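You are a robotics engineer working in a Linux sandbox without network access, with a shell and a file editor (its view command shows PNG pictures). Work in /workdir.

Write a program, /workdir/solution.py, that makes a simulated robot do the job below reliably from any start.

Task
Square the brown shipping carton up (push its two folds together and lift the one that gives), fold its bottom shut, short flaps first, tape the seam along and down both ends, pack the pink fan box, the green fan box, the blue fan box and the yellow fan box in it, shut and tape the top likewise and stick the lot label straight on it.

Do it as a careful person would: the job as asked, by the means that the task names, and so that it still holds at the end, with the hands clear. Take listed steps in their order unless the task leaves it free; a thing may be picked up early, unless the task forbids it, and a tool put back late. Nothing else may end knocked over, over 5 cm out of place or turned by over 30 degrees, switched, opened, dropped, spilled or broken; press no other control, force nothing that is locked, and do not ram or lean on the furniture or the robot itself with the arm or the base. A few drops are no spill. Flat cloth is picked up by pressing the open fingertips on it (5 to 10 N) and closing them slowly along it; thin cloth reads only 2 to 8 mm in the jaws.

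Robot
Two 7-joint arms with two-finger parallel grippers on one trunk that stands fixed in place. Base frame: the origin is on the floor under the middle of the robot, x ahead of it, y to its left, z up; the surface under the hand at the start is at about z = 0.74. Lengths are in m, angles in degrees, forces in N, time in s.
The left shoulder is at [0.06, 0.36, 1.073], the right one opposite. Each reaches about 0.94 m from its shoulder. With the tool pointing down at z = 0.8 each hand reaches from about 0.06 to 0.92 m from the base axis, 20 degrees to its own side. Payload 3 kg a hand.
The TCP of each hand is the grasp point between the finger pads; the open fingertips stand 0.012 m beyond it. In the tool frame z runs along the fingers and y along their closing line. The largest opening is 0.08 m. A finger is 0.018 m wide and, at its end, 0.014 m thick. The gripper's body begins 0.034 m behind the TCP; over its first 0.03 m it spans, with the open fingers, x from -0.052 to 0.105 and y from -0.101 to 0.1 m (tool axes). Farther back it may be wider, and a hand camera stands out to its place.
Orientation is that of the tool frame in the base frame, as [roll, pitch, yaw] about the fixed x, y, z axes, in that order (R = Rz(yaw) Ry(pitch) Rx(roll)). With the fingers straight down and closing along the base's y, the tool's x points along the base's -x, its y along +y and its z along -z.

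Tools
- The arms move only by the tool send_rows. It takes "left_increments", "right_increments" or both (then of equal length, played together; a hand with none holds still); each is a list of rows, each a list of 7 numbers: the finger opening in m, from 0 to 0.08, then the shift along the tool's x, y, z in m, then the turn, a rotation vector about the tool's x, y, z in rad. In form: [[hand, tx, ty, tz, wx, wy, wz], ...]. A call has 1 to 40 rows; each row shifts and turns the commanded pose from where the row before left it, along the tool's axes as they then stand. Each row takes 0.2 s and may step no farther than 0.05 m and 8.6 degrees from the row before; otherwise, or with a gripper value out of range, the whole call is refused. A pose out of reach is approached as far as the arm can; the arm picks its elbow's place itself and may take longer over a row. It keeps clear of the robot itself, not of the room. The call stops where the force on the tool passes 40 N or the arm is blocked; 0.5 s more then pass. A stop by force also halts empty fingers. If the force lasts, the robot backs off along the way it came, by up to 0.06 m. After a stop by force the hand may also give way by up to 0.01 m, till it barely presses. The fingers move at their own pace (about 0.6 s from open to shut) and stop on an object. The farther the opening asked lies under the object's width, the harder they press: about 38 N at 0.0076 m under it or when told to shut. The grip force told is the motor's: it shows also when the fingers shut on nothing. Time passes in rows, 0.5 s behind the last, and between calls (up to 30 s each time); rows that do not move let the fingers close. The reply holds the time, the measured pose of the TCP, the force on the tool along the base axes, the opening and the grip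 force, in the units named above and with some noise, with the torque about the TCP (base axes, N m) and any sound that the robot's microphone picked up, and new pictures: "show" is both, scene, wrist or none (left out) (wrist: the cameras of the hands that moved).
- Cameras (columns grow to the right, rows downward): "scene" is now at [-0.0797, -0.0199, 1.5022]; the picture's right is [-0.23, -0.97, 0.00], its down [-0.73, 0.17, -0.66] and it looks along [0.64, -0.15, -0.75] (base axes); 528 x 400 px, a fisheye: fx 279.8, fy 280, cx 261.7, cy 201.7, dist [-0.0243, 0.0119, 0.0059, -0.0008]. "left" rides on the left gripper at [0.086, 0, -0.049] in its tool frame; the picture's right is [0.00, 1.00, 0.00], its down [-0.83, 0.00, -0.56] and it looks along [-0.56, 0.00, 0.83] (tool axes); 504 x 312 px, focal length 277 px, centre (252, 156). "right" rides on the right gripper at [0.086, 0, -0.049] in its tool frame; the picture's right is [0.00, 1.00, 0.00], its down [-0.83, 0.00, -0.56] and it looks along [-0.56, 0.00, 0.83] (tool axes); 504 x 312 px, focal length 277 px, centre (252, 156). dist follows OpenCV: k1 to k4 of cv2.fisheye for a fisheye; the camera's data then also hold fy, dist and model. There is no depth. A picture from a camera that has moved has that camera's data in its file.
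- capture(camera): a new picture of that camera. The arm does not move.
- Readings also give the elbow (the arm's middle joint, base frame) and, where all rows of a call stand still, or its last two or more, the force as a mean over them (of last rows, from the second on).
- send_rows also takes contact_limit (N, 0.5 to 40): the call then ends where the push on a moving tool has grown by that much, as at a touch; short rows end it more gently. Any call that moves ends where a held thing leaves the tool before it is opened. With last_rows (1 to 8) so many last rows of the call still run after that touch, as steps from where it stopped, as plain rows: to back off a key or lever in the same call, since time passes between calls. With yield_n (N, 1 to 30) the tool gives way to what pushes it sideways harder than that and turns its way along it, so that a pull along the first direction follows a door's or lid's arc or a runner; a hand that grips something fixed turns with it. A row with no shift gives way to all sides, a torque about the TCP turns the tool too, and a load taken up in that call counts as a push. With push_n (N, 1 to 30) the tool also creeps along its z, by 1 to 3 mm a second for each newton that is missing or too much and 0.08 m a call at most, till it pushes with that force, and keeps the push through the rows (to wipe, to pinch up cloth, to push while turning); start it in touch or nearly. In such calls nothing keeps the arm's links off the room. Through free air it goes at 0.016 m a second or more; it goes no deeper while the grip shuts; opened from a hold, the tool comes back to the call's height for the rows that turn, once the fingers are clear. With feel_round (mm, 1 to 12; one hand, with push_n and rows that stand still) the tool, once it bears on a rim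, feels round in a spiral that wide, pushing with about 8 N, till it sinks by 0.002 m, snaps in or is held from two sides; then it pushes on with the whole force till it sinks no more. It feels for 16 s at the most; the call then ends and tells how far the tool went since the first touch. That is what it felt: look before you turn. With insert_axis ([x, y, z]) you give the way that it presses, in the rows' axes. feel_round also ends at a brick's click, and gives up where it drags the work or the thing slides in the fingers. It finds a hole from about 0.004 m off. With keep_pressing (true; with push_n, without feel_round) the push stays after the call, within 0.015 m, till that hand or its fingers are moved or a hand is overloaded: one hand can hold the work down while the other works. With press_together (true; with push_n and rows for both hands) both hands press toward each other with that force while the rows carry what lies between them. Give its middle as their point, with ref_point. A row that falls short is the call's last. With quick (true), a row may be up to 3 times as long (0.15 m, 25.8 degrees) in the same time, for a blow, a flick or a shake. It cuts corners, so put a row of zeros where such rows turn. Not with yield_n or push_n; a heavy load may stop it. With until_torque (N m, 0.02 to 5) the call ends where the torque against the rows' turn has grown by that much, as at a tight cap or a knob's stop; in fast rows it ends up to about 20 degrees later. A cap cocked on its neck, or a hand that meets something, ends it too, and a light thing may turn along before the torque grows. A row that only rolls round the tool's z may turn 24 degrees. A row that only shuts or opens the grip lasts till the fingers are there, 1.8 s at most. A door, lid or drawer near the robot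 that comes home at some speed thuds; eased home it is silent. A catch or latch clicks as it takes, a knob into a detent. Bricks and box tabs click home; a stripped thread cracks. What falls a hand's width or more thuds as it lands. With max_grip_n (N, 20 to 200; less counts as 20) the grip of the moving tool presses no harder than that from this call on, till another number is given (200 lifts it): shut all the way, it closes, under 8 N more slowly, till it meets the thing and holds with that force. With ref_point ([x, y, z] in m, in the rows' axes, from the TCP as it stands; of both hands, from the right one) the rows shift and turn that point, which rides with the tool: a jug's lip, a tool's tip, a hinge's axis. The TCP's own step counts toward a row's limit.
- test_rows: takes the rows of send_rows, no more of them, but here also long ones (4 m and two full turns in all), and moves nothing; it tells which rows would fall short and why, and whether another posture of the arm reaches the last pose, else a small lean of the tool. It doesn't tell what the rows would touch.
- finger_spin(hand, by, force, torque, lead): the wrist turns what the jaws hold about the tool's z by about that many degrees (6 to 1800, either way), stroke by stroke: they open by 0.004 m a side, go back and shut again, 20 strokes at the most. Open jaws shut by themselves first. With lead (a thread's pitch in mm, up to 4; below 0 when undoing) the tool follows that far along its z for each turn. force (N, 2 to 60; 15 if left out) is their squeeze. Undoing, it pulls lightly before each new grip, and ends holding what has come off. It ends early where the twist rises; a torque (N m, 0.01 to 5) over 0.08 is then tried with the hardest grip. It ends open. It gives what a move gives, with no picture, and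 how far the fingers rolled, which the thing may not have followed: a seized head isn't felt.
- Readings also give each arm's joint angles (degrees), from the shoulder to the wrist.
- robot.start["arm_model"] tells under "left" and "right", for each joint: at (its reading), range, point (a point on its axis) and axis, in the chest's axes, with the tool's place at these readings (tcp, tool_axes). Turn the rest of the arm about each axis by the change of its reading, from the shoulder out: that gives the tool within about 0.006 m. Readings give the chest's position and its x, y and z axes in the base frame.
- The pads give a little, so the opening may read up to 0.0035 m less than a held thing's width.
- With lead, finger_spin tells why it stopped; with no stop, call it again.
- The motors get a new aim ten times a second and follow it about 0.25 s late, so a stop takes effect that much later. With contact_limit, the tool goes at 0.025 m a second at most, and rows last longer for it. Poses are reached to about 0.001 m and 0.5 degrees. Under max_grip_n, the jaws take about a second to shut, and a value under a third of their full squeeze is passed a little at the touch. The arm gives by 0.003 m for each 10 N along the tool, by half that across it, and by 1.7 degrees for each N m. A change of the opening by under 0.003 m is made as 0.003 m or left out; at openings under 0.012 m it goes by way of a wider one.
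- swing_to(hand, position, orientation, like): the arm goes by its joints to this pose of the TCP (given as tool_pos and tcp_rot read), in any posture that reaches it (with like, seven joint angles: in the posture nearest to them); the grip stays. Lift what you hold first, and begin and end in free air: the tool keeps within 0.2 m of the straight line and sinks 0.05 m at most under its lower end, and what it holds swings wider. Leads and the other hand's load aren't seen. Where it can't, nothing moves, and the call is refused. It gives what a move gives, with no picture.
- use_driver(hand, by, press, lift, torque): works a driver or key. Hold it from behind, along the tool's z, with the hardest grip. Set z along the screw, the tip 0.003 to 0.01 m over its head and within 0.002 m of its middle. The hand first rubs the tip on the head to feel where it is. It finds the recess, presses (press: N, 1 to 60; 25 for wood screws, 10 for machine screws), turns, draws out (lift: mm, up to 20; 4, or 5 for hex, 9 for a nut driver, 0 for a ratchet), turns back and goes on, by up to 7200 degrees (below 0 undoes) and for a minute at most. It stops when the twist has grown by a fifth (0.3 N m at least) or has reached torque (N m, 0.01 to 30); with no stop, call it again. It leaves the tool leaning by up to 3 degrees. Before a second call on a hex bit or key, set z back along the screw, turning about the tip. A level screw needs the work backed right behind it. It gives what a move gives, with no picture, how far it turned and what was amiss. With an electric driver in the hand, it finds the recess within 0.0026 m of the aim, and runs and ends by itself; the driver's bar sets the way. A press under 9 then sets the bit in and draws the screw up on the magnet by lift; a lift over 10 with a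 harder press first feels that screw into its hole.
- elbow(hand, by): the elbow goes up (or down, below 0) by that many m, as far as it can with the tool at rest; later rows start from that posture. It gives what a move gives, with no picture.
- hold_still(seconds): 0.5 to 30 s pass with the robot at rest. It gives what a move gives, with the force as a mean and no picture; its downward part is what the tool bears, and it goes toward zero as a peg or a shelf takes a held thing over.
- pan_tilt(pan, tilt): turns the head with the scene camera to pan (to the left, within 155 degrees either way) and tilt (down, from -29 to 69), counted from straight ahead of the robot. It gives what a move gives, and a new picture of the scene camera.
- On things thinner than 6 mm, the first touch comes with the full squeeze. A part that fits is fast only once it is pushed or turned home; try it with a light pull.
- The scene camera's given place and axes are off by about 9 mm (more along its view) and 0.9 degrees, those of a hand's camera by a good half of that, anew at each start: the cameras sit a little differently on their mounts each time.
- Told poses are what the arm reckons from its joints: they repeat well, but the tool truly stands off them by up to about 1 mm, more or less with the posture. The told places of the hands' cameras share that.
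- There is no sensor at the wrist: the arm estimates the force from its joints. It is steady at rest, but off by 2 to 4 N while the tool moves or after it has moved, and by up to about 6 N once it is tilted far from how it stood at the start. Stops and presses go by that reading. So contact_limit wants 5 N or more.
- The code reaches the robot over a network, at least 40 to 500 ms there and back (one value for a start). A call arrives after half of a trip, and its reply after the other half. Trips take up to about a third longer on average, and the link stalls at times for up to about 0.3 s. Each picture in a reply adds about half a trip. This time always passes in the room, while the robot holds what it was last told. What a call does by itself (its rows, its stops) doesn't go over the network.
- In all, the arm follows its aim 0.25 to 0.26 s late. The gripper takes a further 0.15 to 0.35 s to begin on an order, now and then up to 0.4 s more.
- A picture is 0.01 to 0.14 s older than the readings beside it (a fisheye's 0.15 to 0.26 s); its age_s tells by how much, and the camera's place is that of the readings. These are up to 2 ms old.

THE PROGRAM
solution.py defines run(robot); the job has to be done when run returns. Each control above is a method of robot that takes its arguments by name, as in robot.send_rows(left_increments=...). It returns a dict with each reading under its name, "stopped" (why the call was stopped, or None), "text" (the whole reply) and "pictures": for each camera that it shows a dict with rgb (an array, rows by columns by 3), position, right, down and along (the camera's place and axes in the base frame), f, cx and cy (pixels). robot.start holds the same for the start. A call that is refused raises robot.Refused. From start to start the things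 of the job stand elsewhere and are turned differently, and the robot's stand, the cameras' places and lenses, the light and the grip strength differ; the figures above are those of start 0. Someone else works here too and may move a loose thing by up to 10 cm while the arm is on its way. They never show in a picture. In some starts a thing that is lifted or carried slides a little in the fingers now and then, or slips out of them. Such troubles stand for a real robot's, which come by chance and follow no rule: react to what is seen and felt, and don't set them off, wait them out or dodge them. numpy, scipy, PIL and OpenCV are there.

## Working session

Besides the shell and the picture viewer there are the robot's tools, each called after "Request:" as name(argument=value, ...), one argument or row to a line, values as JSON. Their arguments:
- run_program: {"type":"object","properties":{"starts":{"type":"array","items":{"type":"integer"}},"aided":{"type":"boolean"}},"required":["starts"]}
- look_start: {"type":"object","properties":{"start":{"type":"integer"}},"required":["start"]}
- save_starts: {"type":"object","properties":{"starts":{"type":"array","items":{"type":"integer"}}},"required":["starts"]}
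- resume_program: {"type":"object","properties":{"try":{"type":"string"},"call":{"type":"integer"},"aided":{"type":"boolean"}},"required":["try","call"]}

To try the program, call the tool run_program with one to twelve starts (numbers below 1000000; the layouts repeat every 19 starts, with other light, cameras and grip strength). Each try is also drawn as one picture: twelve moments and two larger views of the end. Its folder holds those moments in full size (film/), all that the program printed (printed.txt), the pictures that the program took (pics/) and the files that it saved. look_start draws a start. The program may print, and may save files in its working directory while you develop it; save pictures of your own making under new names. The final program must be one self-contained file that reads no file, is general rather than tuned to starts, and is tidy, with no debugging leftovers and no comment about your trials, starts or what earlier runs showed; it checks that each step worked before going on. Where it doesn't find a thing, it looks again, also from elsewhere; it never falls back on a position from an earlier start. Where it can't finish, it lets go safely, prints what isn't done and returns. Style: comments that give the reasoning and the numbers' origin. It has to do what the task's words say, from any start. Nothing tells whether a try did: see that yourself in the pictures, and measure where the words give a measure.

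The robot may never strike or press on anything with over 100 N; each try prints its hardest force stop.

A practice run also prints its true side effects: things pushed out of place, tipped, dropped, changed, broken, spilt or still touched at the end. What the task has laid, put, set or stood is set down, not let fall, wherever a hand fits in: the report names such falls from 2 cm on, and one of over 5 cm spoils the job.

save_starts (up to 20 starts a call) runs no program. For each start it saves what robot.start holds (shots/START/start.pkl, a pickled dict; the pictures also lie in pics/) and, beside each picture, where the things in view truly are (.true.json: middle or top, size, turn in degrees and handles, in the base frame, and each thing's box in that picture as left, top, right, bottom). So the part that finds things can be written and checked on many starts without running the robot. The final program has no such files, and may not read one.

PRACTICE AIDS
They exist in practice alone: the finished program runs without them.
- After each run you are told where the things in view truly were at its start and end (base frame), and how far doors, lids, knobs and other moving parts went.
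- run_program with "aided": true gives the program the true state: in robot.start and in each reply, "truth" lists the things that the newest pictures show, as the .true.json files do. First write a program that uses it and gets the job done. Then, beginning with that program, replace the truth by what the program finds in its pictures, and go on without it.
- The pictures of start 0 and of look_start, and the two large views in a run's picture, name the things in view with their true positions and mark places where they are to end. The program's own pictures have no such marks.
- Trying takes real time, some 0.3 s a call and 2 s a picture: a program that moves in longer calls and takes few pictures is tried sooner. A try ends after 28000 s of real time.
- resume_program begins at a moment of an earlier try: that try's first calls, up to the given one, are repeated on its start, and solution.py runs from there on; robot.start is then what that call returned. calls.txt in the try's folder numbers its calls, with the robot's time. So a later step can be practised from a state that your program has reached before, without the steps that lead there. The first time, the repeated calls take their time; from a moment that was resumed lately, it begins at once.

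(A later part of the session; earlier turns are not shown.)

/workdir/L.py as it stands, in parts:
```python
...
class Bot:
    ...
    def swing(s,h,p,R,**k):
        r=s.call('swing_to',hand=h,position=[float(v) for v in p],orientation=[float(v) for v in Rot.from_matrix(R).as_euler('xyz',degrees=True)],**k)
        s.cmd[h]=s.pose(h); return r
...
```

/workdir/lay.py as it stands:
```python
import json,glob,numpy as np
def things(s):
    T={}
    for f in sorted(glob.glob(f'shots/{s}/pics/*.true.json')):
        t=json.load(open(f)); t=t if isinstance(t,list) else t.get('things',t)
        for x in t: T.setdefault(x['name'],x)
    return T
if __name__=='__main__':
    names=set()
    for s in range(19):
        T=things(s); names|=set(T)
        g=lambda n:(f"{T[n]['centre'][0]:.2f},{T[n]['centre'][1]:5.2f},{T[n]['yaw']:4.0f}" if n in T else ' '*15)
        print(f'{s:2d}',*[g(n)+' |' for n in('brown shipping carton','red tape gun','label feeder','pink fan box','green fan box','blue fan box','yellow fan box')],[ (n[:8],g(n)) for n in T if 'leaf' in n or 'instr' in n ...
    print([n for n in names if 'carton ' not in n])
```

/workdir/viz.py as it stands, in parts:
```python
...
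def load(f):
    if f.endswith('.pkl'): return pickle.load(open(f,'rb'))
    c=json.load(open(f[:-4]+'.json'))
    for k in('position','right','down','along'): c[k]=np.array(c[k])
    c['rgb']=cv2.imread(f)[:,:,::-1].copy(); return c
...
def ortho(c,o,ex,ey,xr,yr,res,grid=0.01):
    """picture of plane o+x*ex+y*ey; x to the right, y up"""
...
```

View /workdir/v/a.png

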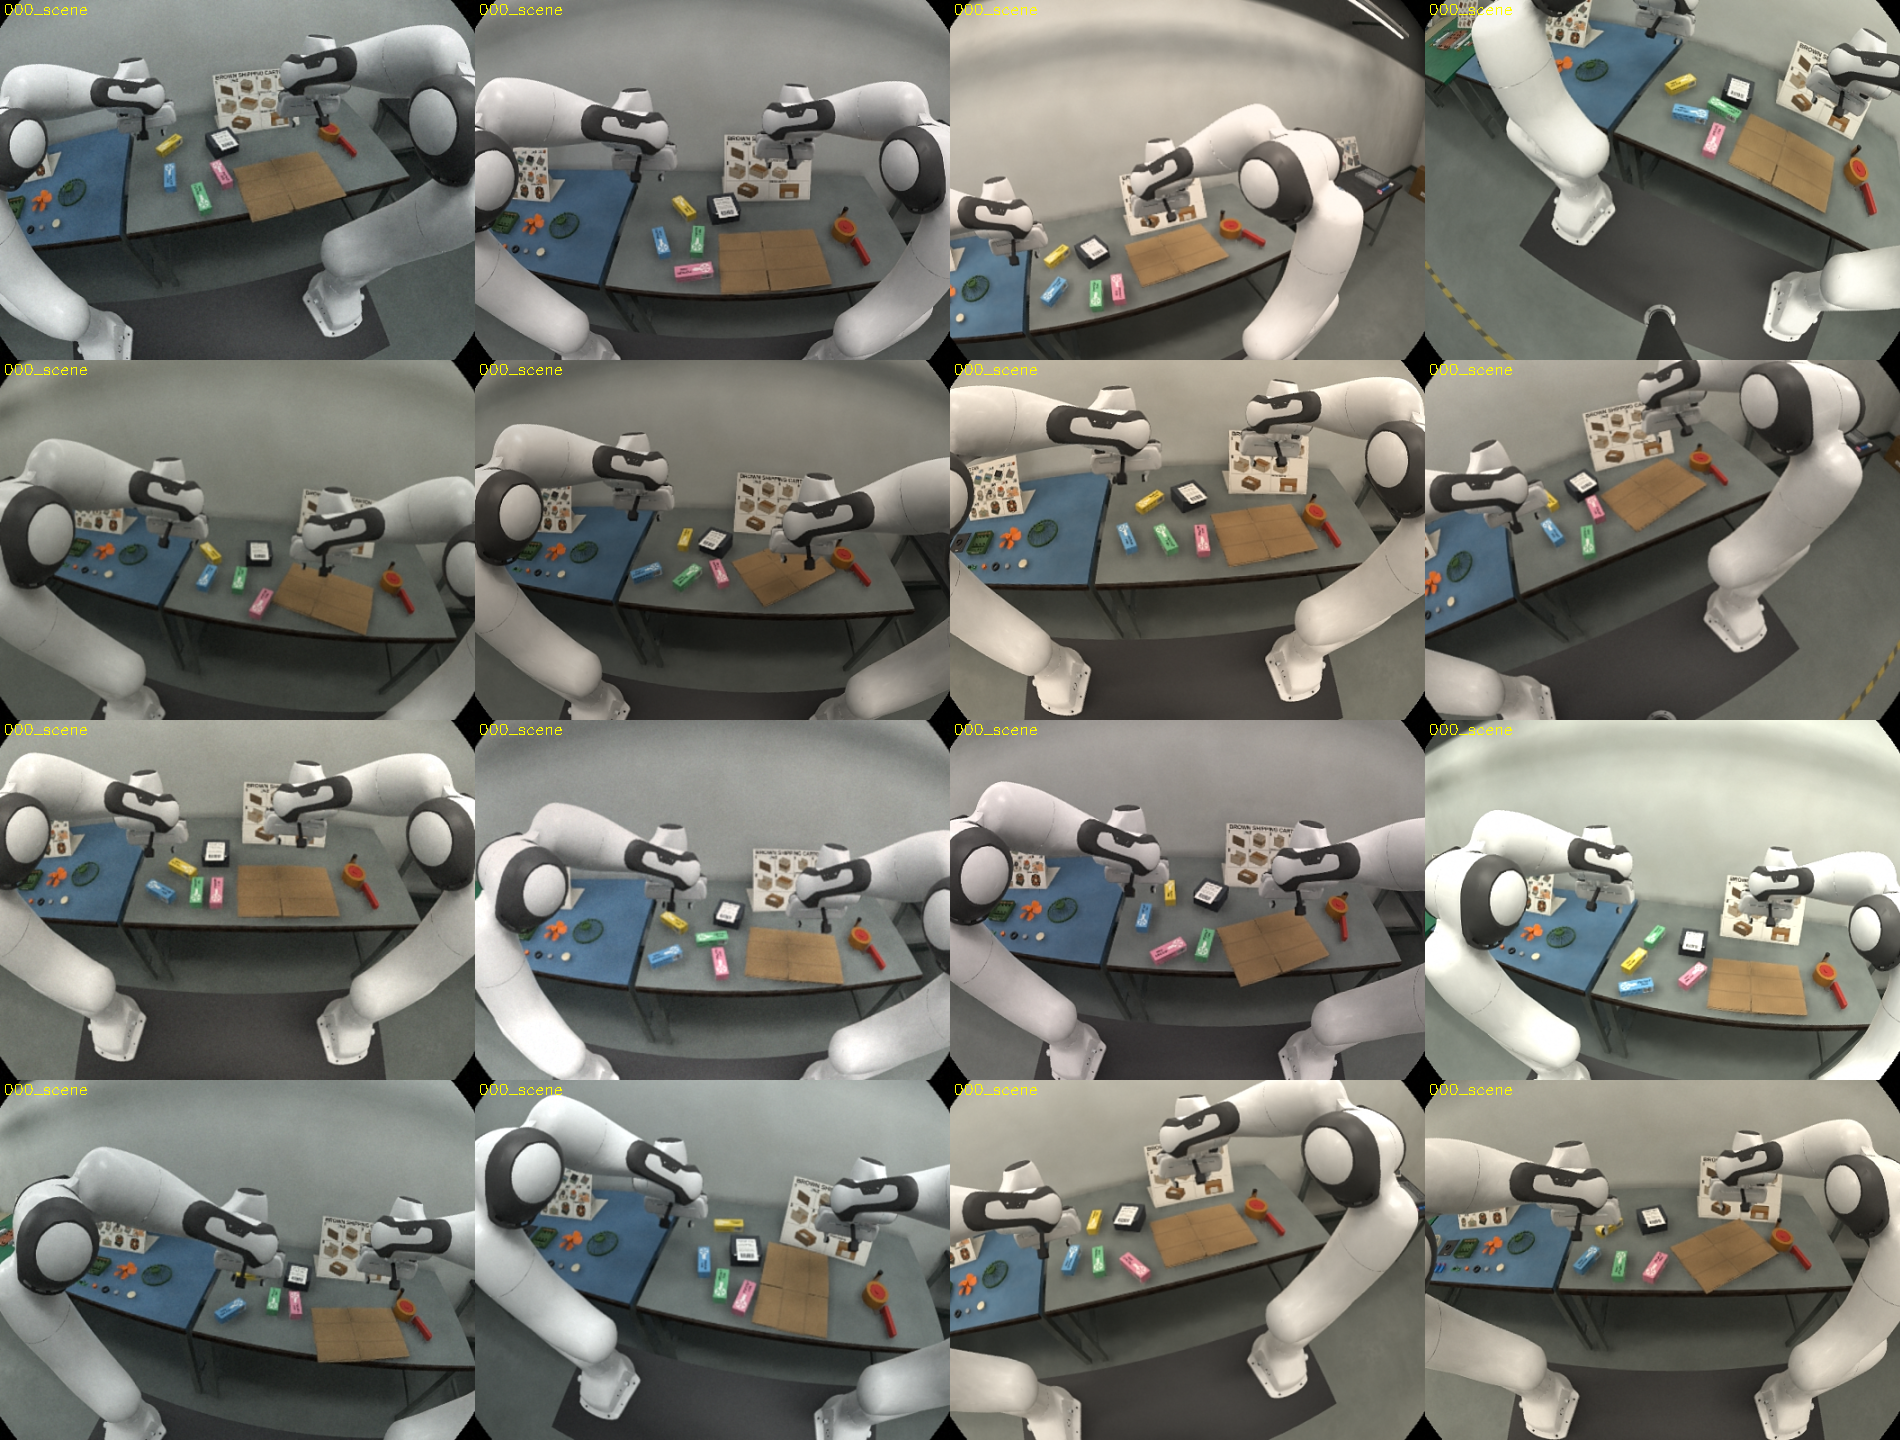

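```bash
cd /workdir && cat > k15.py <<'EOF'
from viz import *
from lay import things
import sys
def opp(rgb):
    r,g,b=np.moveaxis(rgb.astype(float),-1,0); return r-(g+b)/2,(g-b)*0.866,(r+g+b)/3
rows={}
for s in range(19):
    T=things(s)
    for cam in('scene','left','right'):
        c=load(f'shots/{s}/pics/000_{cam}.png'); im=cv2.GaussianBlur(c['rgb'].astype(np.float32),(0,0),1)
        a,b,I=opp(im); neutral=(np.hypot(a,b)<0.2*I)&(I>40)&(I<230)
        w=np.median(im[neutral]/I[neutral][:,None],0); im=im/w; a,b,I=opp(im); hue=np.degrees(np.arctan2(b,a)); sat=np.hypot(a,b)/(I+5)
        rows.setdefault('wb '+cam,[]).append([w[0]*100,w[1]*100,w[2]*100])
        tj=json.load(open(f'shots/{s}/pics/000_{cam}.true.json')); tj=tj if isinstance(tj,list) else tj['things']
        for t in tj:
            if 'box' in t and ('fan' in t['name'] or t['name'].endswith('back wall')):
                l,tp,r,bo=t['box']; m=np.zeros(I.shape,bool); m[max(tp,0):bo,max(l,0):r]=1; m&=sat>0.25
                if m.sum()>50: rows.setdefault(t['name'][:6]+cam,[]).append([np.median(hue[m]),np.median(sat[m])*100,np.median(I[m])])
for k,v in sorted(rows.items()): v=np.array(v); print(k,len(v),np.percentile(v,[0,50,100],axis=0).T.round().tolist())
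ims=[]
for s in (0,5,6,14,16,17):
    c=load(f'shots/{s}/pics/000_scene.png'); im=c['rgb'].astype(np.float32); a,b,I=opp(cv2.GaussianBlur(im,(0,0),1)); neutral=(np.hypot(a,b)<0.2*I)&(I>40)&(I<230)
    w=np.median(im[neutral]/I[neutral][:,None],0); c['rgb']=np.clip(im/w,0,255).astype(np.uint8)
    ims.append(ortho(c,[0,0,0.75],[0,-1,0],[1,0,0],(-0.6,0.9),(0.25,1.1),0.002,grid=0.1))
cv2.imwrite('v/a.png',np.vstack([np.hstack(ims[i:i+2]) for i in(0,2,4)]))
EOF
python3 k15.py
```

```text
blue fleft 19 [[-152.0, -151.0, -146.0], [34.0, 51.0, 56.0], [121.0, 157.0, 192.0]]
blue fscene 19 [[-153.0, -152.0, -152.0], [44.0, 47.0, 51.0], [81.0, 117.0, 167.0]]
brown right 18 [[28.0, 28.0, 29.0], [46.0, 47.0, 49.0], [82.0, 105.0, 127.0]]
brown scene 19 [[30.0, 31.0, 32.0], [44.0, 46.0, 47.0], [72.0, 99.0, 140.0]]
green left 18 [[137.0, 138.0, 139.0], [33.0, 36.0, 38.0], [90.0, 149.0, 169.0]]
green right 7 [[132.0, 138.0, 139.0], [36.0, 37.0, 39.0], [86.0, 114.0, 145.0]]
green scene 19 [[138.0, 140.0, 141.0], [33.0, 36.0, 39.0], [66.0, 119.0, 151.0]]
pink fleft 17 [[-20.0, -16.0, -12.0], [33.0, 42.0, 46.0], [47.0, 139.0, 200.0]]
pink fright 15 [[-21.0, -16.0, -13.0], [35.0, 43.0, 47.0], [61.0, 142.0, 194.0]]
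pink fscene 19 [[-21.0, -17.0, -16.0], [33.0, 36.0, 39.0], [108.0, 141.0, 175.0]]
wb left 19 [[93.0, 99.0, 104.0], [102.0, 103.0, 104.0], [93.0, 98.0, 103.0]]
wb right 19 [[93.0, 98.0, 106.0], [101.0, 103.0, 105.0], [90.0, 99.0, 103.0]]
wb scene 19 [[97.0, 101.0, 107.0], [100.0, 102.0, 103.0], [92.0, 96.0, 101.0]]
yellowleft 19 [[45.0, 46.0, 49.0], [67.0, 76.0, 79.0], [114.0, 156.0, 182.0]]
yellowright 10 [[43.0, 46.0, 48.0], [36.0, 73.0, 79.0], [47.0, 107.0, 146.0]]
yellowscene 19 [[47.0, 48.0, 53.0], [48.0, 56.0, 62.0], [79.0, 126.0, 170.0]]
```

View /workdir/v/a.png

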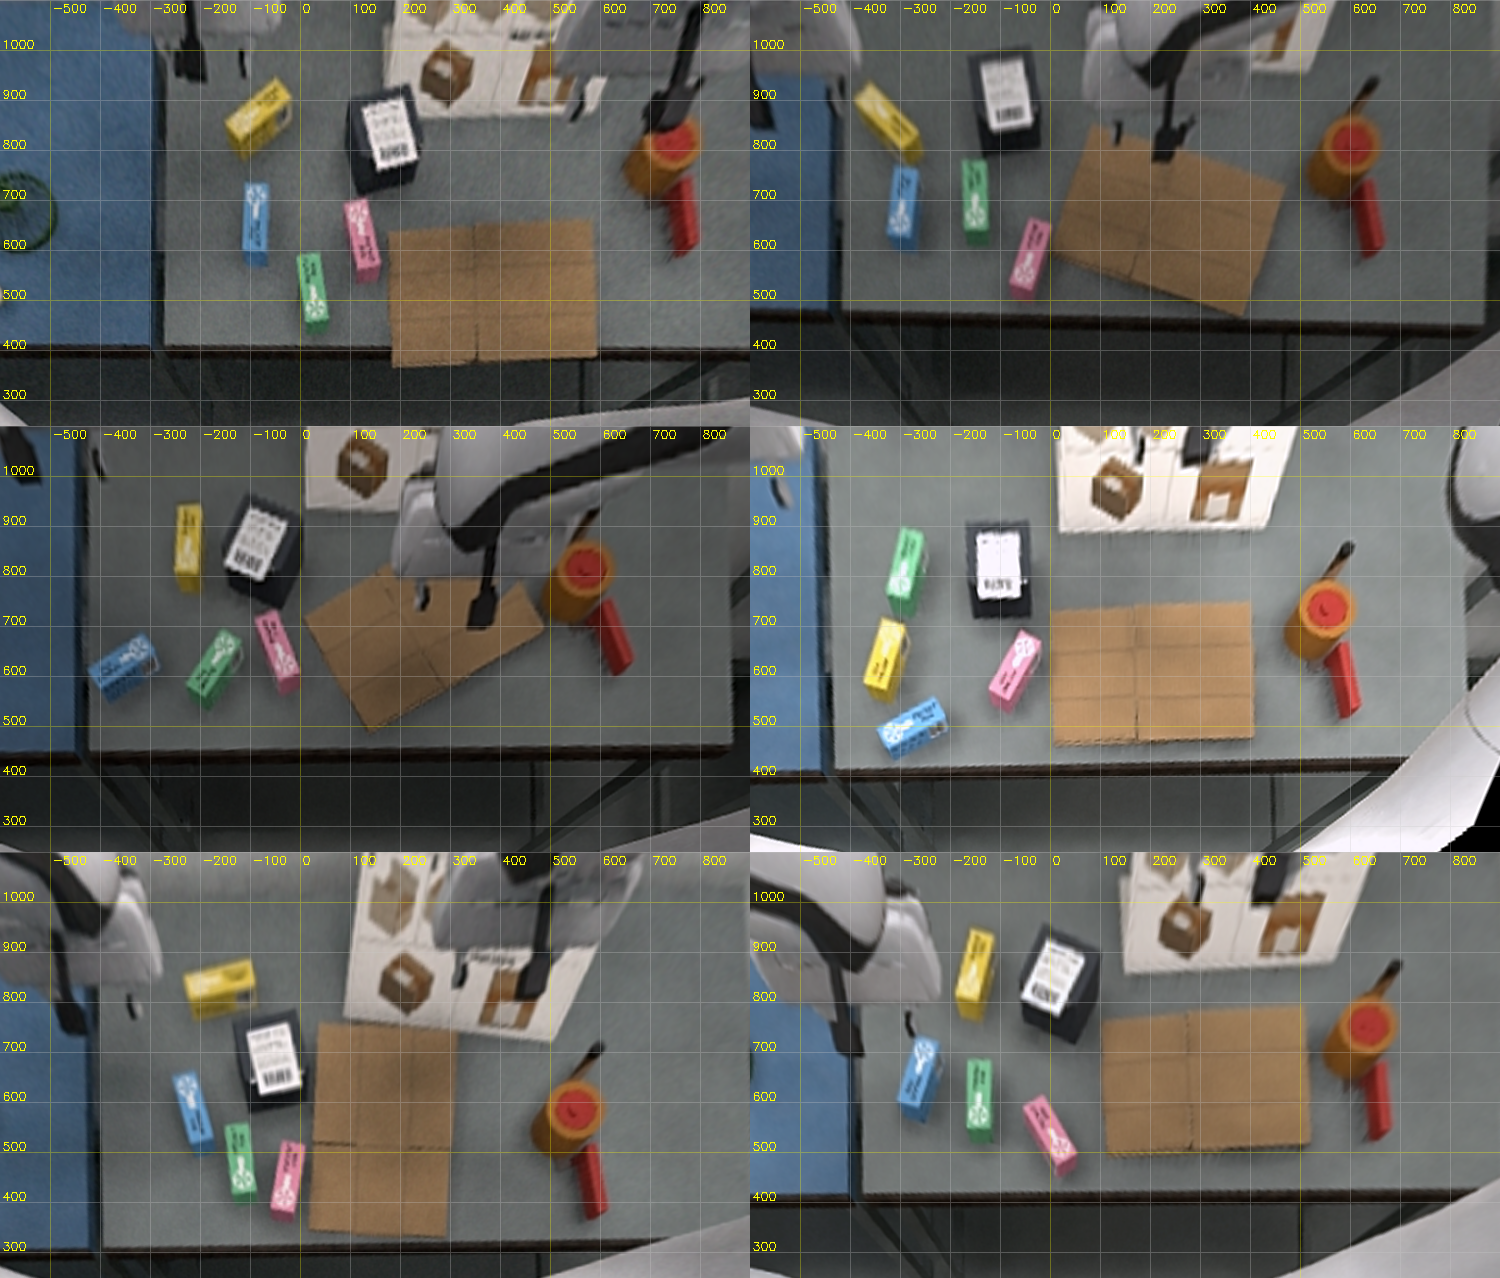

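```bash
mkdir -p /workdir/src && cd /workdir/src && cat > a_base.py <<'EOF'
"""Make up a flat shipping carton, pack four fan boxes in it, tape it shut and label it.

Words used throughout: a `spot` is (x, y, heading in degrees) of a thing on the table. For the carton,
e is the direction of its seam (towards the robot's left end), f points across it away from the robot.
Lengths are in m, angles in degrees, forces in N.
"""
import itertools
import math

import cv2
import numpy as np
from scipy.optimize import least_squares
from scipy.spatial.transform import Rotation

X, Y, Z = np.eye(3)
TABLE = 0.74
HANDS = ("left", "right")
SIDE = {"left": 1, "right": -1}


class Trouble(Exception):
    """A step did not come out as it should."""


# ---------------------------------------------------------------- geometry

def sind(angle):
    return math.sin(math.radians(angle))


def cosd(angle):
    return math.cos(math.radians(angle))


def wrap(angle, period=360):
    return (angle + period / 2) % period - period / 2


def unit(v):
    return v / np.linalg.norm(v)


def heading(angle):
    return np.array([cosd(angle), sind(angle), 0.0])


def bearing(v):
    return math.degrees(math.atan2(v[1], v[0]))


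def rot(axis, angle):
    return Rotation.from_rotvec(np.asarray(axis) * math.radians(angle)).as_matrix()


def frame(z, x):
    """Tool orientation with the fingers along z and the camera on the side of x."""
    x = unit(x - z * (x @ z))
    return np.column_stack([x, np.cross(z, x), z])


def down(yaw):
    """Fingers straight down; the hand's camera then looks ahead along this heading."""
    return frame(-Z, -heading(yaw))


def axes(spot, height=0.0):
    """A spot's point at a height, and its directions e and f."""
    return np.array([spot[0], spot[1], height]), heading(spot[2]), heading(spot[2] - 90)


def place(points, spot):
    """Points of a thing's own frame (x along its heading) in the base frame."""
    return np.asarray(points) @ rot(Z, spot[2]).T + [spot[0], spot[1], 0]


def cuboid(low, high):
    """The six faces of a box between two corners, as quads."""
    corners = np.array(list(itertools.product(*zip(low, high))))
    return corners[[[0, 1, 3, 2], [4, 5, 7, 6], [0, 1, 5, 4], [2, 3, 7, 6], [0, 2, 6, 4], [1, 3, 7, 5]]]


def drum(x, y, radius, low, high):
    """An upright cylinder, as quads."""
    rim = [(x + radius * cosd(a), y + radius * sind(a)) for a in range(0, 361, 15)]
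    sides = [[(*p, low), (*q, low), (*q, high), (*p, high)] for p, q in zip(rim, rim[1:])]
    caps = [[(x, y, z)] + [(*p, z) for p in rim[i:i + 3]] for i in range(0, 24, 2) for z in (low, high)]
    return np.array(sides + caps)


# ---------------------------------------------------------------- the arms' kinematics
# Link lengths as read from robot.start["arm_model"]. The left arm's readings mirror the right arm's.

SHOULDER = {hand: np.array([0.06, 0.36 * SIDE[hand], 1.073]) for hand in HANDS}
UPPER_ARM, ELBOW_OFFSET, FOREARM, WRIST_OFFSET, TOOL_LENGTH = 0.316, 0.0825, 0.384, 0.088, 0.207
# The elbow's lower limit is raised to 40: the arm is straight at about 27 and has no reserve left there.
LIMITS = np.array([[-164, 164], [-99, 99], [-164, 164], [40, 174], [-164, 164], [-33, 179], [-209, 119]])


def arm_spheres(hand, joints, opening):
    """Centres and radii of spheres that cover an arm: what it hides from a camera."""
    R, frames = np.eye(3), []
    for i, angle in enumerate(joints):
        R = R @ (rot(Y, angle) if i % 2 else rot(Z, -SIDE[hand] * angle))
        frames.append(R)
    shoulder = SHOULDER[hand]
    elbow = shoulder + frames[2] @ [ELBOW_OFFSET, 0, UPPER_ARM]
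    wrist = elbow + frames[3] @ [-ELBOW_OFFSET, 0, FOREARM]
    tcp = wrist + frames[5] @ [-WRIST_OFFSET, 0, TOOL_LENGTH]
    spheres = [(shoulder - Z * d, 0.095) for d in (0, 0.08, 0.16, 0.24, 0.32)]
    spheres += [(shoulder + frames[2][:, 2] * d, 0.085) for d in (0.08, 0.16, 0.24)] + [(elbow, 0.1)]
    spheres += [(wrist - frames[3][:, 2] * d, 0.08) for d in (0.36, 0.29, 0.22, 0.15, 0.08, 0)]
    spheres += [(wrist + frames[4] @ [0, 0.07, -d], 0.06) for d in (0, 0.07, 0.14)]
    spheres += [(tcp - R[:, 2] * d, 0.062) for d in (0.26, 0.21, 0.16, 0.11)]
    spheres += [(tcp + R @ [0, y, -0.065], 0.045) for y in (-0.075, -0.04, 0, 0.04, 0.075)]
    spheres += [(tcp + R @ [0.08, 0, -0.055], 0.04)]
    spheres += [(tcp + R @ [0, s * (opening / 2 + r - 0.007), z], r)
                for s in (1, -1) for z, r in ((0.003, 0.015), (-0.01, 0.017), (-0.025, 0.02))]
    return spheres


def posture(hand, position, R):
    """The best joint angles for a tool pose and their least distance from a limit, or (None, -1).

    The last joint is swept through its range; the other six then follow in closed form.
    """
    def dot(a, b):
        return (a * b).sum(-1, keepdims=True)

    sign = -SIDE[hand]
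    l1, l2 = math.hypot(UPPER_ARM, ELBOW_OFFSET), math.hypot(FOREARM, ELBOW_OFFSET)
    bend1, bend2 = math.atan2(ELBOW_OFFSET, UPPER_ARM), math.atan2(ELBOW_OFFSET, FOREARM)
    j7 = np.radians(np.tile(np.arange(-207, 119, 3.0), 2))[:, None]
    branch = np.repeat([1, -1], len(j7) // 2)[:, None]
    x6 = np.cos(j7) * R[:, 0] - sign * np.sin(j7) * R[:, 1]
    y6 = np.cross(R[:, 2], x6)
    reach = position - TOOL_LENGTH * R[:, 2] + WRIST_OFFSET * x6 - SHOULDER[hand]
    length = np.sqrt(dot(reach, reach))
    reach = reach / length
    with np.errstate(invalid="ignore", divide="ignore"):
        j4 = np.pi - np.arccos((l1 ** 2 + l2 ** 2 - length ** 2) / (2 * l1 * l2)) + bend1 + bend2
        slope = np.arccos((l2 ** 2 + length ** 2 - l1 ** 2) / (2 * l2 * length)) + bend2
        across = y6 - reach * dot(y6, reach)
        size = np.sqrt(dot(across, across))
        share = dot(reach, y6) / np.tan(slope) / size
        to_elbow = (share * across + branch * np.sqrt(1 - share ** 2) * np.cross(reach, across)) / size
    z4, y4 = np.cos(slope) * reach - np.sin(slope) * to_elbow, np.cross(to_elbow, reach)
    x4 = np.cross(y4, z4)
    z3 = np.cos(j4) * z4 - np.sin(j4) * x4
    j1, j2 = np.arctan2(z3[:, 1:2], z3[:, :1]), np.arccos(np.clip(z3[:, 2:], -1, 1))
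    j3 = np.arctan2(y4[:, 2:], -np.cross(y4, z3)[:, 2:])
    j5, j6 = np.arctan2(-dot(y6, x4), dot(y6, y4)), np.arctan2(-dot(z4, x6), dot(z4, R[:, 2]))
    back = np.pi * (abs(j1) > np.pi / 2)
    q = np.degrees(np.hstack([sign * wrap(j1 + back, 2 * np.pi), np.cos(back) * j2, sign * wrap(j3 + back, 2 * np.pi),
                              j4, sign * j5, j6, j7]))
    margin = np.minimum(q - LIMITS[:, 0], LIMITS[:, 1] - q).min(1)
    swivel = np.degrees(np.arcsin(np.minimum(abs(y4[:, 2]), 1)))
    good = np.flatnonzero((margin > 0) & (to_elbow[:, 2] > 0) & (swivel < 55))
    if not len(good):
        return None, -1
    # An upright elbow keeps the arms apart and off the work; nearness to a limit weighs three times as much.
    best = good[np.argmin(swivel[good] + 3 * np.maximum(0, 30 - margin[good]))]
    return q[best], margin[best]
EOF
cat > b_vision.py <<'EOF'


# ---------------------------------------------------------------- pictures
# Hue, its tolerance and the least saturation of each colour, after the grey table has been made neutral.

COLOURS = {"card": (28, 10, 0.25), "red": (4, 12, 0.5), "pink": (-18, 12, 0.2), "green": (139, 25, 0.18),
           "blue": (-152, 20, 0.22), "yellow": (49, 9, 0.33)}


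def brightness_and_chroma(rgb):
    r, g, b = np.moveaxis(rgb, -1, 0)
    return (r + g + b) / 3, (r - (g + b) / 2) + 0.866j * (g - b)


class Camera:
    """What is learned about a camera: its colour cast and how it really sits on its mount."""

    def __init__(self, name):
        self.cast = None
        self.error = np.zeros(6)  # shift (m) and rotation vector (rad), in the camera's own axes
        self.spread = np.repeat([0.009, 0.016] if name == "scene" else [0.005, 0.009], 3)


class Picture:
    def __init__(self, camera, data, spheres=()):
        self.camera, self.data = camera, data
        self.told_axes = Rotation.from_matrix(np.column_stack([data["right"], data["down"], data["along"]]))
        rgb = cv2.GaussianBlur(data["rgb"].astype(np.float32), (0, 0), 0.7)
        bright, chroma = brightness_and_chroma(rgb)
        grey = (abs(chroma) < 0.2 * bright) & (bright > 40) & (bright < 230)
        if camera.cast is None:
            camera.cast = np.median(rgb[grey] / bright[grey][:, None], 0)
        self.bright, self.chroma = brightness_and_chroma(rgb / camera.cast)
        self.grey_level = float(np.median(bright[grey])) if grey.any() else 100.0
        self.clear = np.ones(bright.shape, np.uint8)
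        self.hide(spheres)

    def pose(self):
        error = self.camera.error
        return (self.data["position"] + self.told_axes.apply(error[:3]),
                (self.told_axes * Rotation.from_rotvec(error[3:])).as_matrix())

    def project(self, points):
        position, R = self.pose()
        x, y, z = np.moveaxis((points - position) @ R, -1, 0)
        d = self.data
        if d.get("model") == "fisheye":
            radius = np.maximum(np.hypot(x, y), 1e-9)
            angle = np.arctan2(radius, z)
            scale = angle * np.polyval([*d["dist"][::-1], 1], angle ** 2) / radius
        else:
            scale = 1 / np.maximum(z, 0.005)
        return np.stack([d["cx"] + d["f"] * x * scale, d["cy"] + d.get("fy", d["f"]) * y * scale], -1)

    def hide(self, spheres):
        position, R = self.pose()
        for centre, radius in spheres:
            distance, depth = np.linalg.norm(centre - position), (centre - position) @ R[:, 2]
            if distance > 1.5 * radius and depth > 0.3 * distance:
                sight = frame(unit(centre - position), Z + 0.3 * X)
                rim = centre + radius * np.array([heading(a) for a in range(0, 360, 30)]) @ sight.T
                cv2.fillConvexPoly(self.clear, np.int32(self.project(rim)), 0)

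    def mask(self, colour):
        if colour in COLOURS:
            hue, tolerance, saturation = COLOURS[colour]
            turned = self.chroma * np.exp(-1j * math.radians(hue))
            return (abs(np.angle(turned, deg=True)) < tolerance) & (turned.real > saturation * self.bright + 2)
        low, high = {"dark": (0, 0.55), "table": (0.62, 1.4), "white": (1.4, 99)}[colour]
        level = self.bright / self.grey_level
        return (level > low) & (level < high) & (abs(self.chroma) < 0.2 * self.bright + 12 * (colour == "dark"))

    def signal(self, colour):
        """How much of a colour a pixel holds. It is linear in the pixel, so a blurred edge lies at half height."""
        if colour == "white":
            return self.bright
        turned = self.chroma * np.exp(-1j * math.radians(COLOURS[colour][0]))
        return np.maximum(turned.real - 1.5 * np.maximum(abs(turned.imag) - 0.15 * turned.real, 0), 0)

    def silhouette(self, quads):
        rims = quads[:, :, None] + (np.roll(quads, -1, 1) - quads)[:, :, None] * np.arange(3)[:, None] / 3
        image = np.zeros(self.clear.shape, np.uint8)
        for rim in np.int32(np.round(self.project(rims.reshape(len(quads), -1, 3)) * 8)):
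            cv2.fillPoly(image, [rim], 1, shift=3)
        return image

    def sample(self, image, points):
        return pixels(image, self.project(points))


def pixels(image, uv):
    flat = np.float32(uv).reshape(-1, uv.shape[-2], 2)
    return cv2.remap(np.float32(image), flat, None, cv2.INTER_LINEAR).reshape(uv.shape[:-1])


# ---------------------------------------------------------------- fitting shapes to pictures

class Thing:
    """A shape of known size: `shape(values)` gives its quads. The first three values are mostly its spot."""

    def __init__(self, colour, shape, values=(0, 0, 0), spread=(0.05, 0.05, 20)):
        self.colour, self.shape = colour, shape
        self.values, self.spread = np.array(values, float), np.array(spread, float)
        self.match, self.evidence = 0.0, 0

    @property
    def spot(self):
        return self.values[:3].copy()

    def quads(self):
        return self.shape(self.values)


def outline(thing, picture, reach):
    """Looks for the thing's edge across its modelled outline, up to `reach` (m) to either side.

    Gives the number of outline points in view, and for those where an edge was found: their place in the model
    (corner, next corner, share of the way), the outward direction and the edge's pixel.
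    """
    corners = thing.quads()
    first = np.arange(corners.size // 3)
    second = np.roll(first.reshape(-1, 4), -1, 1).ravel()
    silhouette, corners = picture.silhouette(corners), corners.reshape(-1, 3)
    _, once = np.unique(np.round(corners[first] + corners[second], 5), axis=0, return_index=True)
    counts = np.ceil(np.linalg.norm(corners[first] - corners[second], axis=1)[once] / 0.008).astype(int)
    first, second = np.repeat(first[once], counts), np.repeat(second[once], counts)
    share = np.concatenate([(np.arange(n) + 0.5) / n for n in counts if n])[:, None]
    points = corners[first] * (1 - share) + corners[second] * share
    uv = picture.project(points)
    along = picture.project(points + 0.01 * (corners[second] - corners[first])) - uv
    normal = along[:, ::-1] * [1, -1] / (np.linalg.norm(along, axis=1, keepdims=True) + 1e-9)
    sides = pixels(silhouette, uv[:, None] + normal[:, None] * [[-1.8], [1.8]])
    normal *= np.sign(sides[:, :1] - sides[:, 1:])
    in_view = pixels(picture.clear, uv[:, None] + normal[:, None] * [[-4], [4]]).min(1) > 0.99
    keep = np.flatnonzero((abs(sides[:, 0] - sides[:, 1]) > 0.9) & in_view)
    if not len(keep):
        return 0, None
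    span = max(2.0, reach * picture.data["f"] / np.linalg.norm(points[keep].mean(0) - picture.data["position"]))
    steps = np.arange(-math.ceil(span) - 3, math.ceil(span) + 3.1, 0.5)
    line = uv[keep, None] + normal[keep, None] * steps[:, None]
    profile = pixels(picture.signal(thing.colour), line)
    inside, outside = profile[:, :-12], profile[:, 12:]
    is_edge = ((pixels(picture.mask(thing.colour), line)[:, 2:-10] > 0.5) & (pixels(picture.clear, line)[:, 12:] > 0.99)
               & (outside < (0.75 if thing.colour == "white" else 0.4) * inside))
    strength = (profile[:, 4:-8] - profile[:, 8:-4]) * is_edge * (1 - 0.5 * (steps[6:-6] / steps[-1]) ** 2)
    best = strength.argmax(1)
    found = (strength.max(1) > 3) & (best > 0) & (best < strength.shape[1] - 1)
    # The edge is the centroid of the fall within 2.5 pixels of its steepest place.
    window = best[:, None] + np.arange(1, 12)
    fall = np.maximum(-np.diff(np.take_along_axis(profile, window, 1)), 0) ** 2 + 1e-9
    offset = ((steps[window[:, :-1]] + 0.25) * fall).sum(1) / fall.sum(1)
    seen, keep = len(keep), keep[found]
    edge = uv[keep] + normal[keep] * offset[found, None]
    return seen, (first[keep], second[keep], share[keep], normal[keep], edge)


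def fit(things, pictures, reaches=(0.02, 0.008, 0.004), cameras=()):
    """Moves the things, and the given cameras on their mounts, till the outlines lie on the pictures' edges.

    Afterwards a thing's `match` is the share of its outline in view that lies on an edge.
    """
    parts = [thing.values for thing in things] + [camera.error for camera in cameras]
    spread = np.concatenate([owner.spread for owner in (*things, *cameras)])
    expected = np.concatenate([thing.values for thing in things] + [np.zeros(6) for _ in cameras])

    def misses(thing, views):
        corners, result = thing.quads().reshape(-1, 3), [np.zeros(0)]
        for picture, (_, edges) in zip(pictures, views):
            if edges:
                first, second, share, normal, edge = edges
                uv = picture.project(corners[first] * (1 - share) + corners[second] * share)
                result.append(((uv - edge) * normal).sum(1))
        return np.concatenate(result)

    def residuals(scaled, scale):
        values = expected + scaled * spread
        for part, new in zip(parts, np.split(values, np.cumsum([len(part) for part in parts])[:-1])):
            part[:] = new
        miss = np.concatenate([misses(thing, views) for thing, views in zip(things, outlines)])
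        return np.concatenate([np.sign(miss) * np.sqrt(np.log1p((miss / scale) ** 2)) * scale, scaled])

    for reach in reaches:
        outlines = [[outline(thing, picture, reach) for picture in pictures] for thing in things]
        scale = max(0.7, 150 * reach)  # pixels beyond which an edge is taken for a stray one
        start = (np.concatenate(parts) - expected) / spread
        residuals(least_squares(residuals, start, args=(scale,), max_nfev=12, ftol=1e-4).x, scale)
    for thing, views in zip(things, outlines):
        thing.evidence = int((abs(misses(thing, views)) < 1.5).sum())
        thing.match = thing.evidence / max(1, sum(seen for seen, _ in views))


def search(thing, picture, guesses, steps=(0.02, 0.02, 10), mask=None):
    """From the best of some guesses, climbs to the values whose silhouette covers most of the thing's colour."""
    mask = picture.mask(thing.colour) if mask is None else mask
    gain = np.where(mask, 1, -0.6).astype(np.float32) * picture.clear

    def score(values):
        return cv2.sumElems(cv2.copyTo(gain, picture.silhouette(thing.shape(values))))[0]

    def completed(guess):
        return np.concatenate([guess, thing.values[len(guess):]])

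    best = max((completed(guess) for guess in guesses), key=score)
    moves = np.eye(len(best))[:len(steps)] * np.array(steps)[:, None]
    for size in (1, 0.5, 0.25):
        for _ in range(12):
            better = max([best, *(best + moves * size), *(best - moves * size)], key=score)
            if better is best:
                break
            best = better
    thing.values[:] = best
    return score(best)
EOF
python3 - <<'EOF'
import json
for s in (8,11,16,18):
  for c in('scene','right'):
    T=json.load(open(f'/workdir/shots/{s}/pics/000_{c}.true.json')); T=T if isinstance(T,list) else T['things']
    for t in T:
        if 'gun' in t['name'] or (s==16 and ('wall' in t['name'] or 'leaf' in t['name'])): print(s,c,t)
EOF
cd /workdir; ls runs/0[3-5]*/*.pkl | head -80 | tr '\n' ' '
```

```text
8 scene {'name': 'red tape gun', 'centre': [0.686, -0.677, 0.769], 'size': [0.307, 0.125, 0.058], 'yaw': -3.0, 'tilt': 0, 'foot_top_z': [0.74, 0.798], 'handles': [[0.591, -0.69, 0.769]], 'box': [293, 92, 337, 140]}
8 right {'name': 'red tape gun', 'centre': [0.686, -0.677, 0.769], 'size': [0.307, 0.125, 0.058], 'yaw': -3.0, 'tilt': 0, 'foot_top_z': [0.74, 0.798], 'handles': [[0.591, -0.69, 0.769]], 'box': [3, 37, 129, 232]}
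11 scene {'name': 'red tape gun', 'centre': [0.599, -0.503, 0.769], 'size': [0.307, 0.125, 0.058], 'yaw': 24.0, 'tilt': 0, 'foot_top_z': [0.74, 0.798], 'handles': [[0.521, -0.557, 0.769]], 'box': [306, 55, 367, 108]}
11 right {'name': 'red tape gun', 'centre': [0.599, -0.503, 0.769], 'size': [0.307, 0.125, 0.058], 'yaw': 24.0, 'tilt': 0, 'foot_top_z': [0.74, 0.798], 'handles': [[0.521, -0.557, 0.769]], 'box': [0, 55, 64, 210]}
16 scene {'name': 'brown shipping carton back wall', 'centre': [0.624, -0.185, 0.752], 'moves': 'turns', 'axis': [-0.07, -1.0, 0.0], 'pivot': [0.743, -0.193, 0.75], 'now': 178.0, 'shut_open': [90.0, 0.0], 'box': [342, 184, 372, 240]}
16 scene {'name': 'brown shipping carton left wall', 'centre': [0.419, -0.17, 0.749], 'moves': 'turns', 'axis': [-0.07, -1.0, 0.0], 'pivot': [0.504, -0.176, 0.75], 'now': 2.0, 'shut_open': [90.0, 0.0], 'box': [335, 231, 370, 285]}
16 scene {'name': 'red tape gun', 'centre': [0.5, -0.541, 0.769], 'size': [0.307, 0.125, 0.058], 'yaw': 9.0, 'tilt': 0, 'foot_top_z': [0.74, 0.798], 'handles': [[0.41, -0.572, 0.769]], 'box': [425, 210, 474, 293]}
16 right {'name': 'brown shipping carton back wall', 'centre': [0.624, -0.185, 0.752], 'moves': 'turns', 'axis': [-0.07, -1.0, 0.0], 'pivot': [0.743, -0.193, 0.75], 'now': 178.0, 'shut_open': [90.0, 0.0], 'box': [260, 41, 376, 211]}
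16 right {'name': 'brown shipping carton left wall', 'centre': [0.419, -0.17, 0.749], 'moves': 'turns', 'axis': [-0.07, -1.0, 0.0], 'pivot': [0.504, -0.176, 0.75], 'now': 2.0, 'shut_open': [90.0, 0.0], 'box': [284, 0, 386, 49]}
16 right {'name': 'red tape gun', 'centre': [0.5, -0.541, 0.769], 'size': [0.307, 0.125, 0.058], 'yaw': 9.0, 'tilt': 0, 'foot_top_z': [0.74, 0.798], 'handles': [[0.41, -0.572, 0.769]], 'box': [0, 18, 67, 185]}
18 scene {'name': 'red tape gun', 'centre': [0.693, -0.548, 0.769], 'size': [0.307, 0.125, 0.058], 'yaw': 19.0, 'tilt': 0, 'foot_top_z': [0.74, 0.798], 'handles': [[0.61, -0.594, 0.769]], 'box': [382, 153, 430, 213]}
18 right {'name': 'red tape gun', 'centre': [0.693, -0.548, 0.769], 'size': [0.307, 0.125, 0.058], 'yaw': 19.0, 'tilt': 0, 'foot_top_z': [0.74, 0.798], 'handles': [[0.61, -0.594, 0.769]], 'box': [0, 95, 66, 240]}
runs/031_start4/grip.pkl runs/031_start4/hold.pkl runs/031_start4/pre.pkl runs/031_start4/up.pkl runs/031_start4/ups.pkl runs/032_start4/grip.pkl runs/032_start4/pre.pkl runs/032_start4/r45.pkl runs/032_start4/r60.pkl runs/032_start4/r75.pkl runs/032_start4/up.pkl runs/032_start4/ups.pkl runs/033_start4/gun.pkl runs/033_start4/hold.pkl runs/033_start4/holdl.pkl runs/034_start4/gun.pkl runs/034_start4/hold.pkl runs/034_start4/holdl.pkl runs/035_start4/s0.pkl runs/035_start4/t0.pkl runs/035_start4/t1.pkl runs/036_start4/s0.pkl runs/036_start4/t0.pkl runs/036_start4/t1.pkl runs/037_start4/s3.pkl runs/037_start4/t2.pkl runs/038_start4/s3.pkl runs/038_start4/t2.pkl runs/040_start4/lw.pkl runs/040_start4/rw.pkl runs/040_start4/s3.pkl runs/040_start4/t2.pkl runs/042_start4/in0.pkl runs/042_start4/in1.pkl runs/042_start4/s0.pkl runs/044_start4/h0.pkl runs/045_start4/o0.pkl runs/045_start4/o1.pkl runs/045_start4/o2.pkl runs/045_start4/o3.pkl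 runs/045_start4/p0.pkl runs/045_start4/p1.pkl runs/045_start4/p2.pkl runs/045_start4/p3.pkl runs/046_start4/s0.pkl runs/046_start4/s1.pkl runs/047_start4/l1.pkl runs/047_start4/s0.pkl runs/047_start4/s1.pkl runs/048_start4/l1.pkl runs/048_start4/l2.pkl runs/048_start4/s0.pkl runs/048_start4/s1.pkl runs/052_start4/lw.pkl runs/052_start4/rw.pkl runs/052_start4/s3.pkl runs/052_start4/t2.pkl runs/053_start4/lw.pkl runs/053_start4/rw.pkl runs/053_start4/s3.pkl runs/053_start4/t2.pkl runs/055_start4/l0.pkl runs/056_start4/l0.pkl runs/056_start4/l1.pkl runs/056_start4/l2.pkl runs/056_start4/l3.pkl runs/056_start4/x.pkl runs/057_start4/l0.pkl runs/057_start4/l1.pkl runs/057_start4/l2.pkl runs/057_start4/l6.pkl runs/057_start4/r1.pkl runs/057_start4/r2.pkl runs/057_start4/r3.pkl runs/057_start4/r4.pkl runs/057_start4/r5.pkl runs/057_start4/r6.pkl runs/059_start4/l0.pkl runs/059_start4/l1.pkl runs/059_start4/l2.pkl 
```

```bash
cd /workdir/src && python3 - <<'EOF'
s=open('b_vision.py').read()
s=s.replace('''COLOURS = {"card": (28, 10, 0.25), "red": (4, 12, 0.5), "pink": (-18, 12, 0.2), "green": (139, 25, 0.18),
           "blue": (-152, 20, 0.22), "yellow": (49, 9, 0.33)}''','''COLOURS = {"card": (28, 10, 0.25), "gun": (15, 23, 0.62), "pink": (-18, 12, 0.2), "green": (139, 25, 0.18),
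           "blue": (-152, 20, 0.22), "yellow": (49, 9, 0.33)}''')
s=s.replace('''        turned = self.chroma * np.exp(-1j * math.radians(COLOURS[colour][0]))
        return np.maximum(turned.real - 1.5 * np.maximum(abs(turned.imag) - 0.15 * turned.real, 0), 0)''','''        hue, tolerance, _ = COLOURS[colour]
        turned = self.chroma * np.exp(-1j * math.radians(hue))
        off_hue = np.maximum(abs(turned.imag) - sind(tolerance) * turned.real, 0)
        return np.maximum(turned.real - 4 * off_hue, 0)''')
open('b_vision.py','w').write(s)
s=open('a_base.py').read()
s=s.replace("import math\n","import math\nfrom typing import NamedTuple\n")
open('a_base.py','w').write(s)
EOF
cat > c_rig.py <<'EOF'


# ---------------------------------------------------------------- moving the robot

class Pose(NamedTuple):
    """A hand's place, orientation and opening; an opening of None stays as it is."""
    position: np.ndarray
    R: np.ndarray
    opening: float = None

    def moved(self, shift):
        return self._replace(position=self.position + shift)

    def raised(self, z):
        return self.moved(Z * (z - self.position[2]))

    def opened(self, opening):
        return self._replace(opening=opening)


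def tip_at(point, R, opening, x=0.0, y=0.0):
    """The pose that puts a point (x, y) of the plane of the fingertips at `point`."""
    return Pose(point - R @ [x, y, 0.012], R, opening)


class Rig:
    """The robot's calls, in terms of poses in the base frame."""

    def __init__(self, robot):
        self.robot, self.readings = robot, dict(robot.start)
        self.aim = {hand: self.pose(hand) for hand in HANDS}
        self.cameras = {name: Camera(name) for name in ("scene", *HANDS)}

    def call(self, control, **arguments):
        reply = getattr(self.robot, control)(**arguments)
        self.readings.update(reply)
        return reply

    def pose(self, hand):
        R = Rotation.from_euler("xyz", self.readings[hand + "_tcp_rot"], degrees=True).as_matrix()
        return Pose(np.array(self.readings[hand + "_tool_pos"]), R, min(0.08, max(0.0, self.opening(hand))))

    def opening(self, hand):
        return self.readings[hand + "_opening"]

    def joints(self, hand):
        return np.array(self.readings[hand + "_joint angles"])

    def force(self, hand):
        return np.array(self.readings[hand + "_contact_force"])

    def wait(self, seconds):
        self.call("hold_still", seconds=seconds)

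    def move(self, left=None, right=None, step=0.04, turn=7.5, **options):
        """Straight moves through poses, both hands' in step, by at most `step` m and `turn` degrees a row."""
        paths = {hand: [path] if isinstance(path, Pose) else list(path)
                 for hand, path in zip(HANDS, (left, right)) if path is not None}
        aim, rows = {hand: self.aim[hand] for hand in paths}, {hand: [] for hand in paths}
        for i in range(max(map(len, paths.values()))):
            goals = {hand: path[min(i, len(path) - 1)] for hand, path in paths.items()}
            shift = {hand: goal.position - aim[hand].position for hand, goal in goals.items()}
            spin = {hand: Rotation.from_matrix(aim[hand].R.T @ goal.R).as_rotvec() for hand, goal in goals.items()}
            count = math.ceil(max(0.5, *(np.linalg.norm(v) / step - 1e-6 for v in shift.values()),
                                  *(math.degrees(np.linalg.norm(v)) / turn - 1e-6 for v in spin.values())))
            for hand, goal in goals.items():
                goal = goal.opened(aim[hand].opening) if goal.opening is None else goal
                for k in range(count):
                    R = aim[hand].R @ Rotation.from_rotvec(spin[hand] * k / count).as_matrix()
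                    rows[hand].append([float(v) for v in (goal.opening, *(shift[hand] @ R / count), *(spin[hand] / count))])
                aim[hand] = goal
        for first in range(0, max(map(len, rows.values())), 40):
            reply = self.call("send_rows", **{hand + "_increments": rows[hand][first:first + 40] for hand in rows}, **options)
            stop = reply["stopped"] or next((key for key in reply if "out of reach" in key), None)
            if stop:
                for hand in paths:
                    self.aim[hand] = self.pose(hand).opened(rows[hand][first][0])
                raise Trouble(f"a move ended early: {stop}")
        self.aim.update(aim)

    def swing(self, hand, pose):
        """Goes through free air to a pose, in the arm's best posture for it. The opening stays."""
        def go(position, R, joints):
            angles = Rotation.from_matrix(R).as_euler("xyz", degrees=True)
            reply = self.call("swing_to", hand=hand, position=position.tolist(), orientation=angles.tolist(), like=joints.tolist())
            self.aim[hand] = self.pose(hand).opened(self.aim[hand].opening)
            if reply["stopped"]:
                raise Trouble(f"the {hand} arm was stopped: {reply['stopped']}")

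        joints, _ = posture(hand, pose.position, pose.R)
        if joints is None:
            raise Trouble(f"the {hand} arm cannot reach {pose.position.round(2)}")
        try:
            go(pose.position, pose.R, joints)
        except self.robot.Refused:
            # A wide change of the wrist strays too far from the straight line: stop half way, fingers down.
            ends = np.array([self.pose(hand).position, pose.position])
            middle = np.append(ends.mean(0)[:2], ends[:, 2].max() + 0.03)
            between = [(down(yaw), posture(hand, middle, down(yaw))[0]) for yaw in range(0, 360, 15)]
            between = [(R, q) for R, q in between if q is not None]
            if not between:
                raise Trouble(f"the {hand} arm finds no way to {pose.position.round(2)}")
            go(middle, *min(between, key=lambda way: abs(way[1] - (joints + self.joints(hand)) / 2).sum()))
            go(pose.position, pose.R, joints)

    def picture(self, name):
        data = self.call("capture", camera=name)["pictures"][name]
        spheres = [sphere for hand in HANDS for sphere in arm_spheres(hand, self.joints(hand), self.opening(hand))]
        return Picture(self.cameras[name], data, spheres)
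EOF
cat > ../dbg.py <<'EOF'


# ---- development only
import pickle, os
np.set_printoptions(precision=4, suppress=True, linewidth=200)
_pic = Rig.picture
_n = [0]
def _picture(self, name):
    p = _pic(self, name)
    R = self.readings
    tag = f"p{_n[0]:03d}_{name}"; _n[0] += 1
    pickle.dump(dict(name=name, data=p.data, joints={h: self.joints(h) for h in HANDS}, opening={h: self.opening(h) for h in HANDS},
                     pose={h: tuple(self.pose(h)) for h in HANDS}, truth=R.get('truth'), clock=R['clock']), open(tag + '.pkl', 'wb'))
    p.tag = tag
    return p
Rig.picture = _picture
EOF
cat > ../e26.py <<'EOF'
PARK={"left":Pose(np.array([0.40,0.40,1.14]),down(-50)),"right":Pose(np.array([0.36,-0.58,1.16]),down(40))}
def view(target,yaw,height=0.3):
    return Pose(np.array([*target[:2],TABLE+height-0.049])-heading(yaw)*(height*0.679-0.086),down(yaw))
def run(robot):
    r=Rig(robot)
    r.move(**{h:r.aim[h].raised(1.14) for h in HANDS})
    for h in HANDS: r.swing(h,PARK[h])
    r.call('pan_tilt',pan=-12,tilt=48)
    r.picture('scene')
    for h,t,yaws in(('left',(0.6,0.0),(-170,-80,30)),('right',(0.58,-0.33),(170,80,-30))):
        for y in yaws:
            try: r.swing(h,view(t,y,0.34)); r.picture(h)
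            except Trouble as e: print(e)
        r.swing(h,PARK[h]); r.picture(h)
EOF
cd /workdir; cat src/a_base.py src/b_vision.py src/c_rig.py dbg.py e26.py > solution.py
```

```text
(no output)
```

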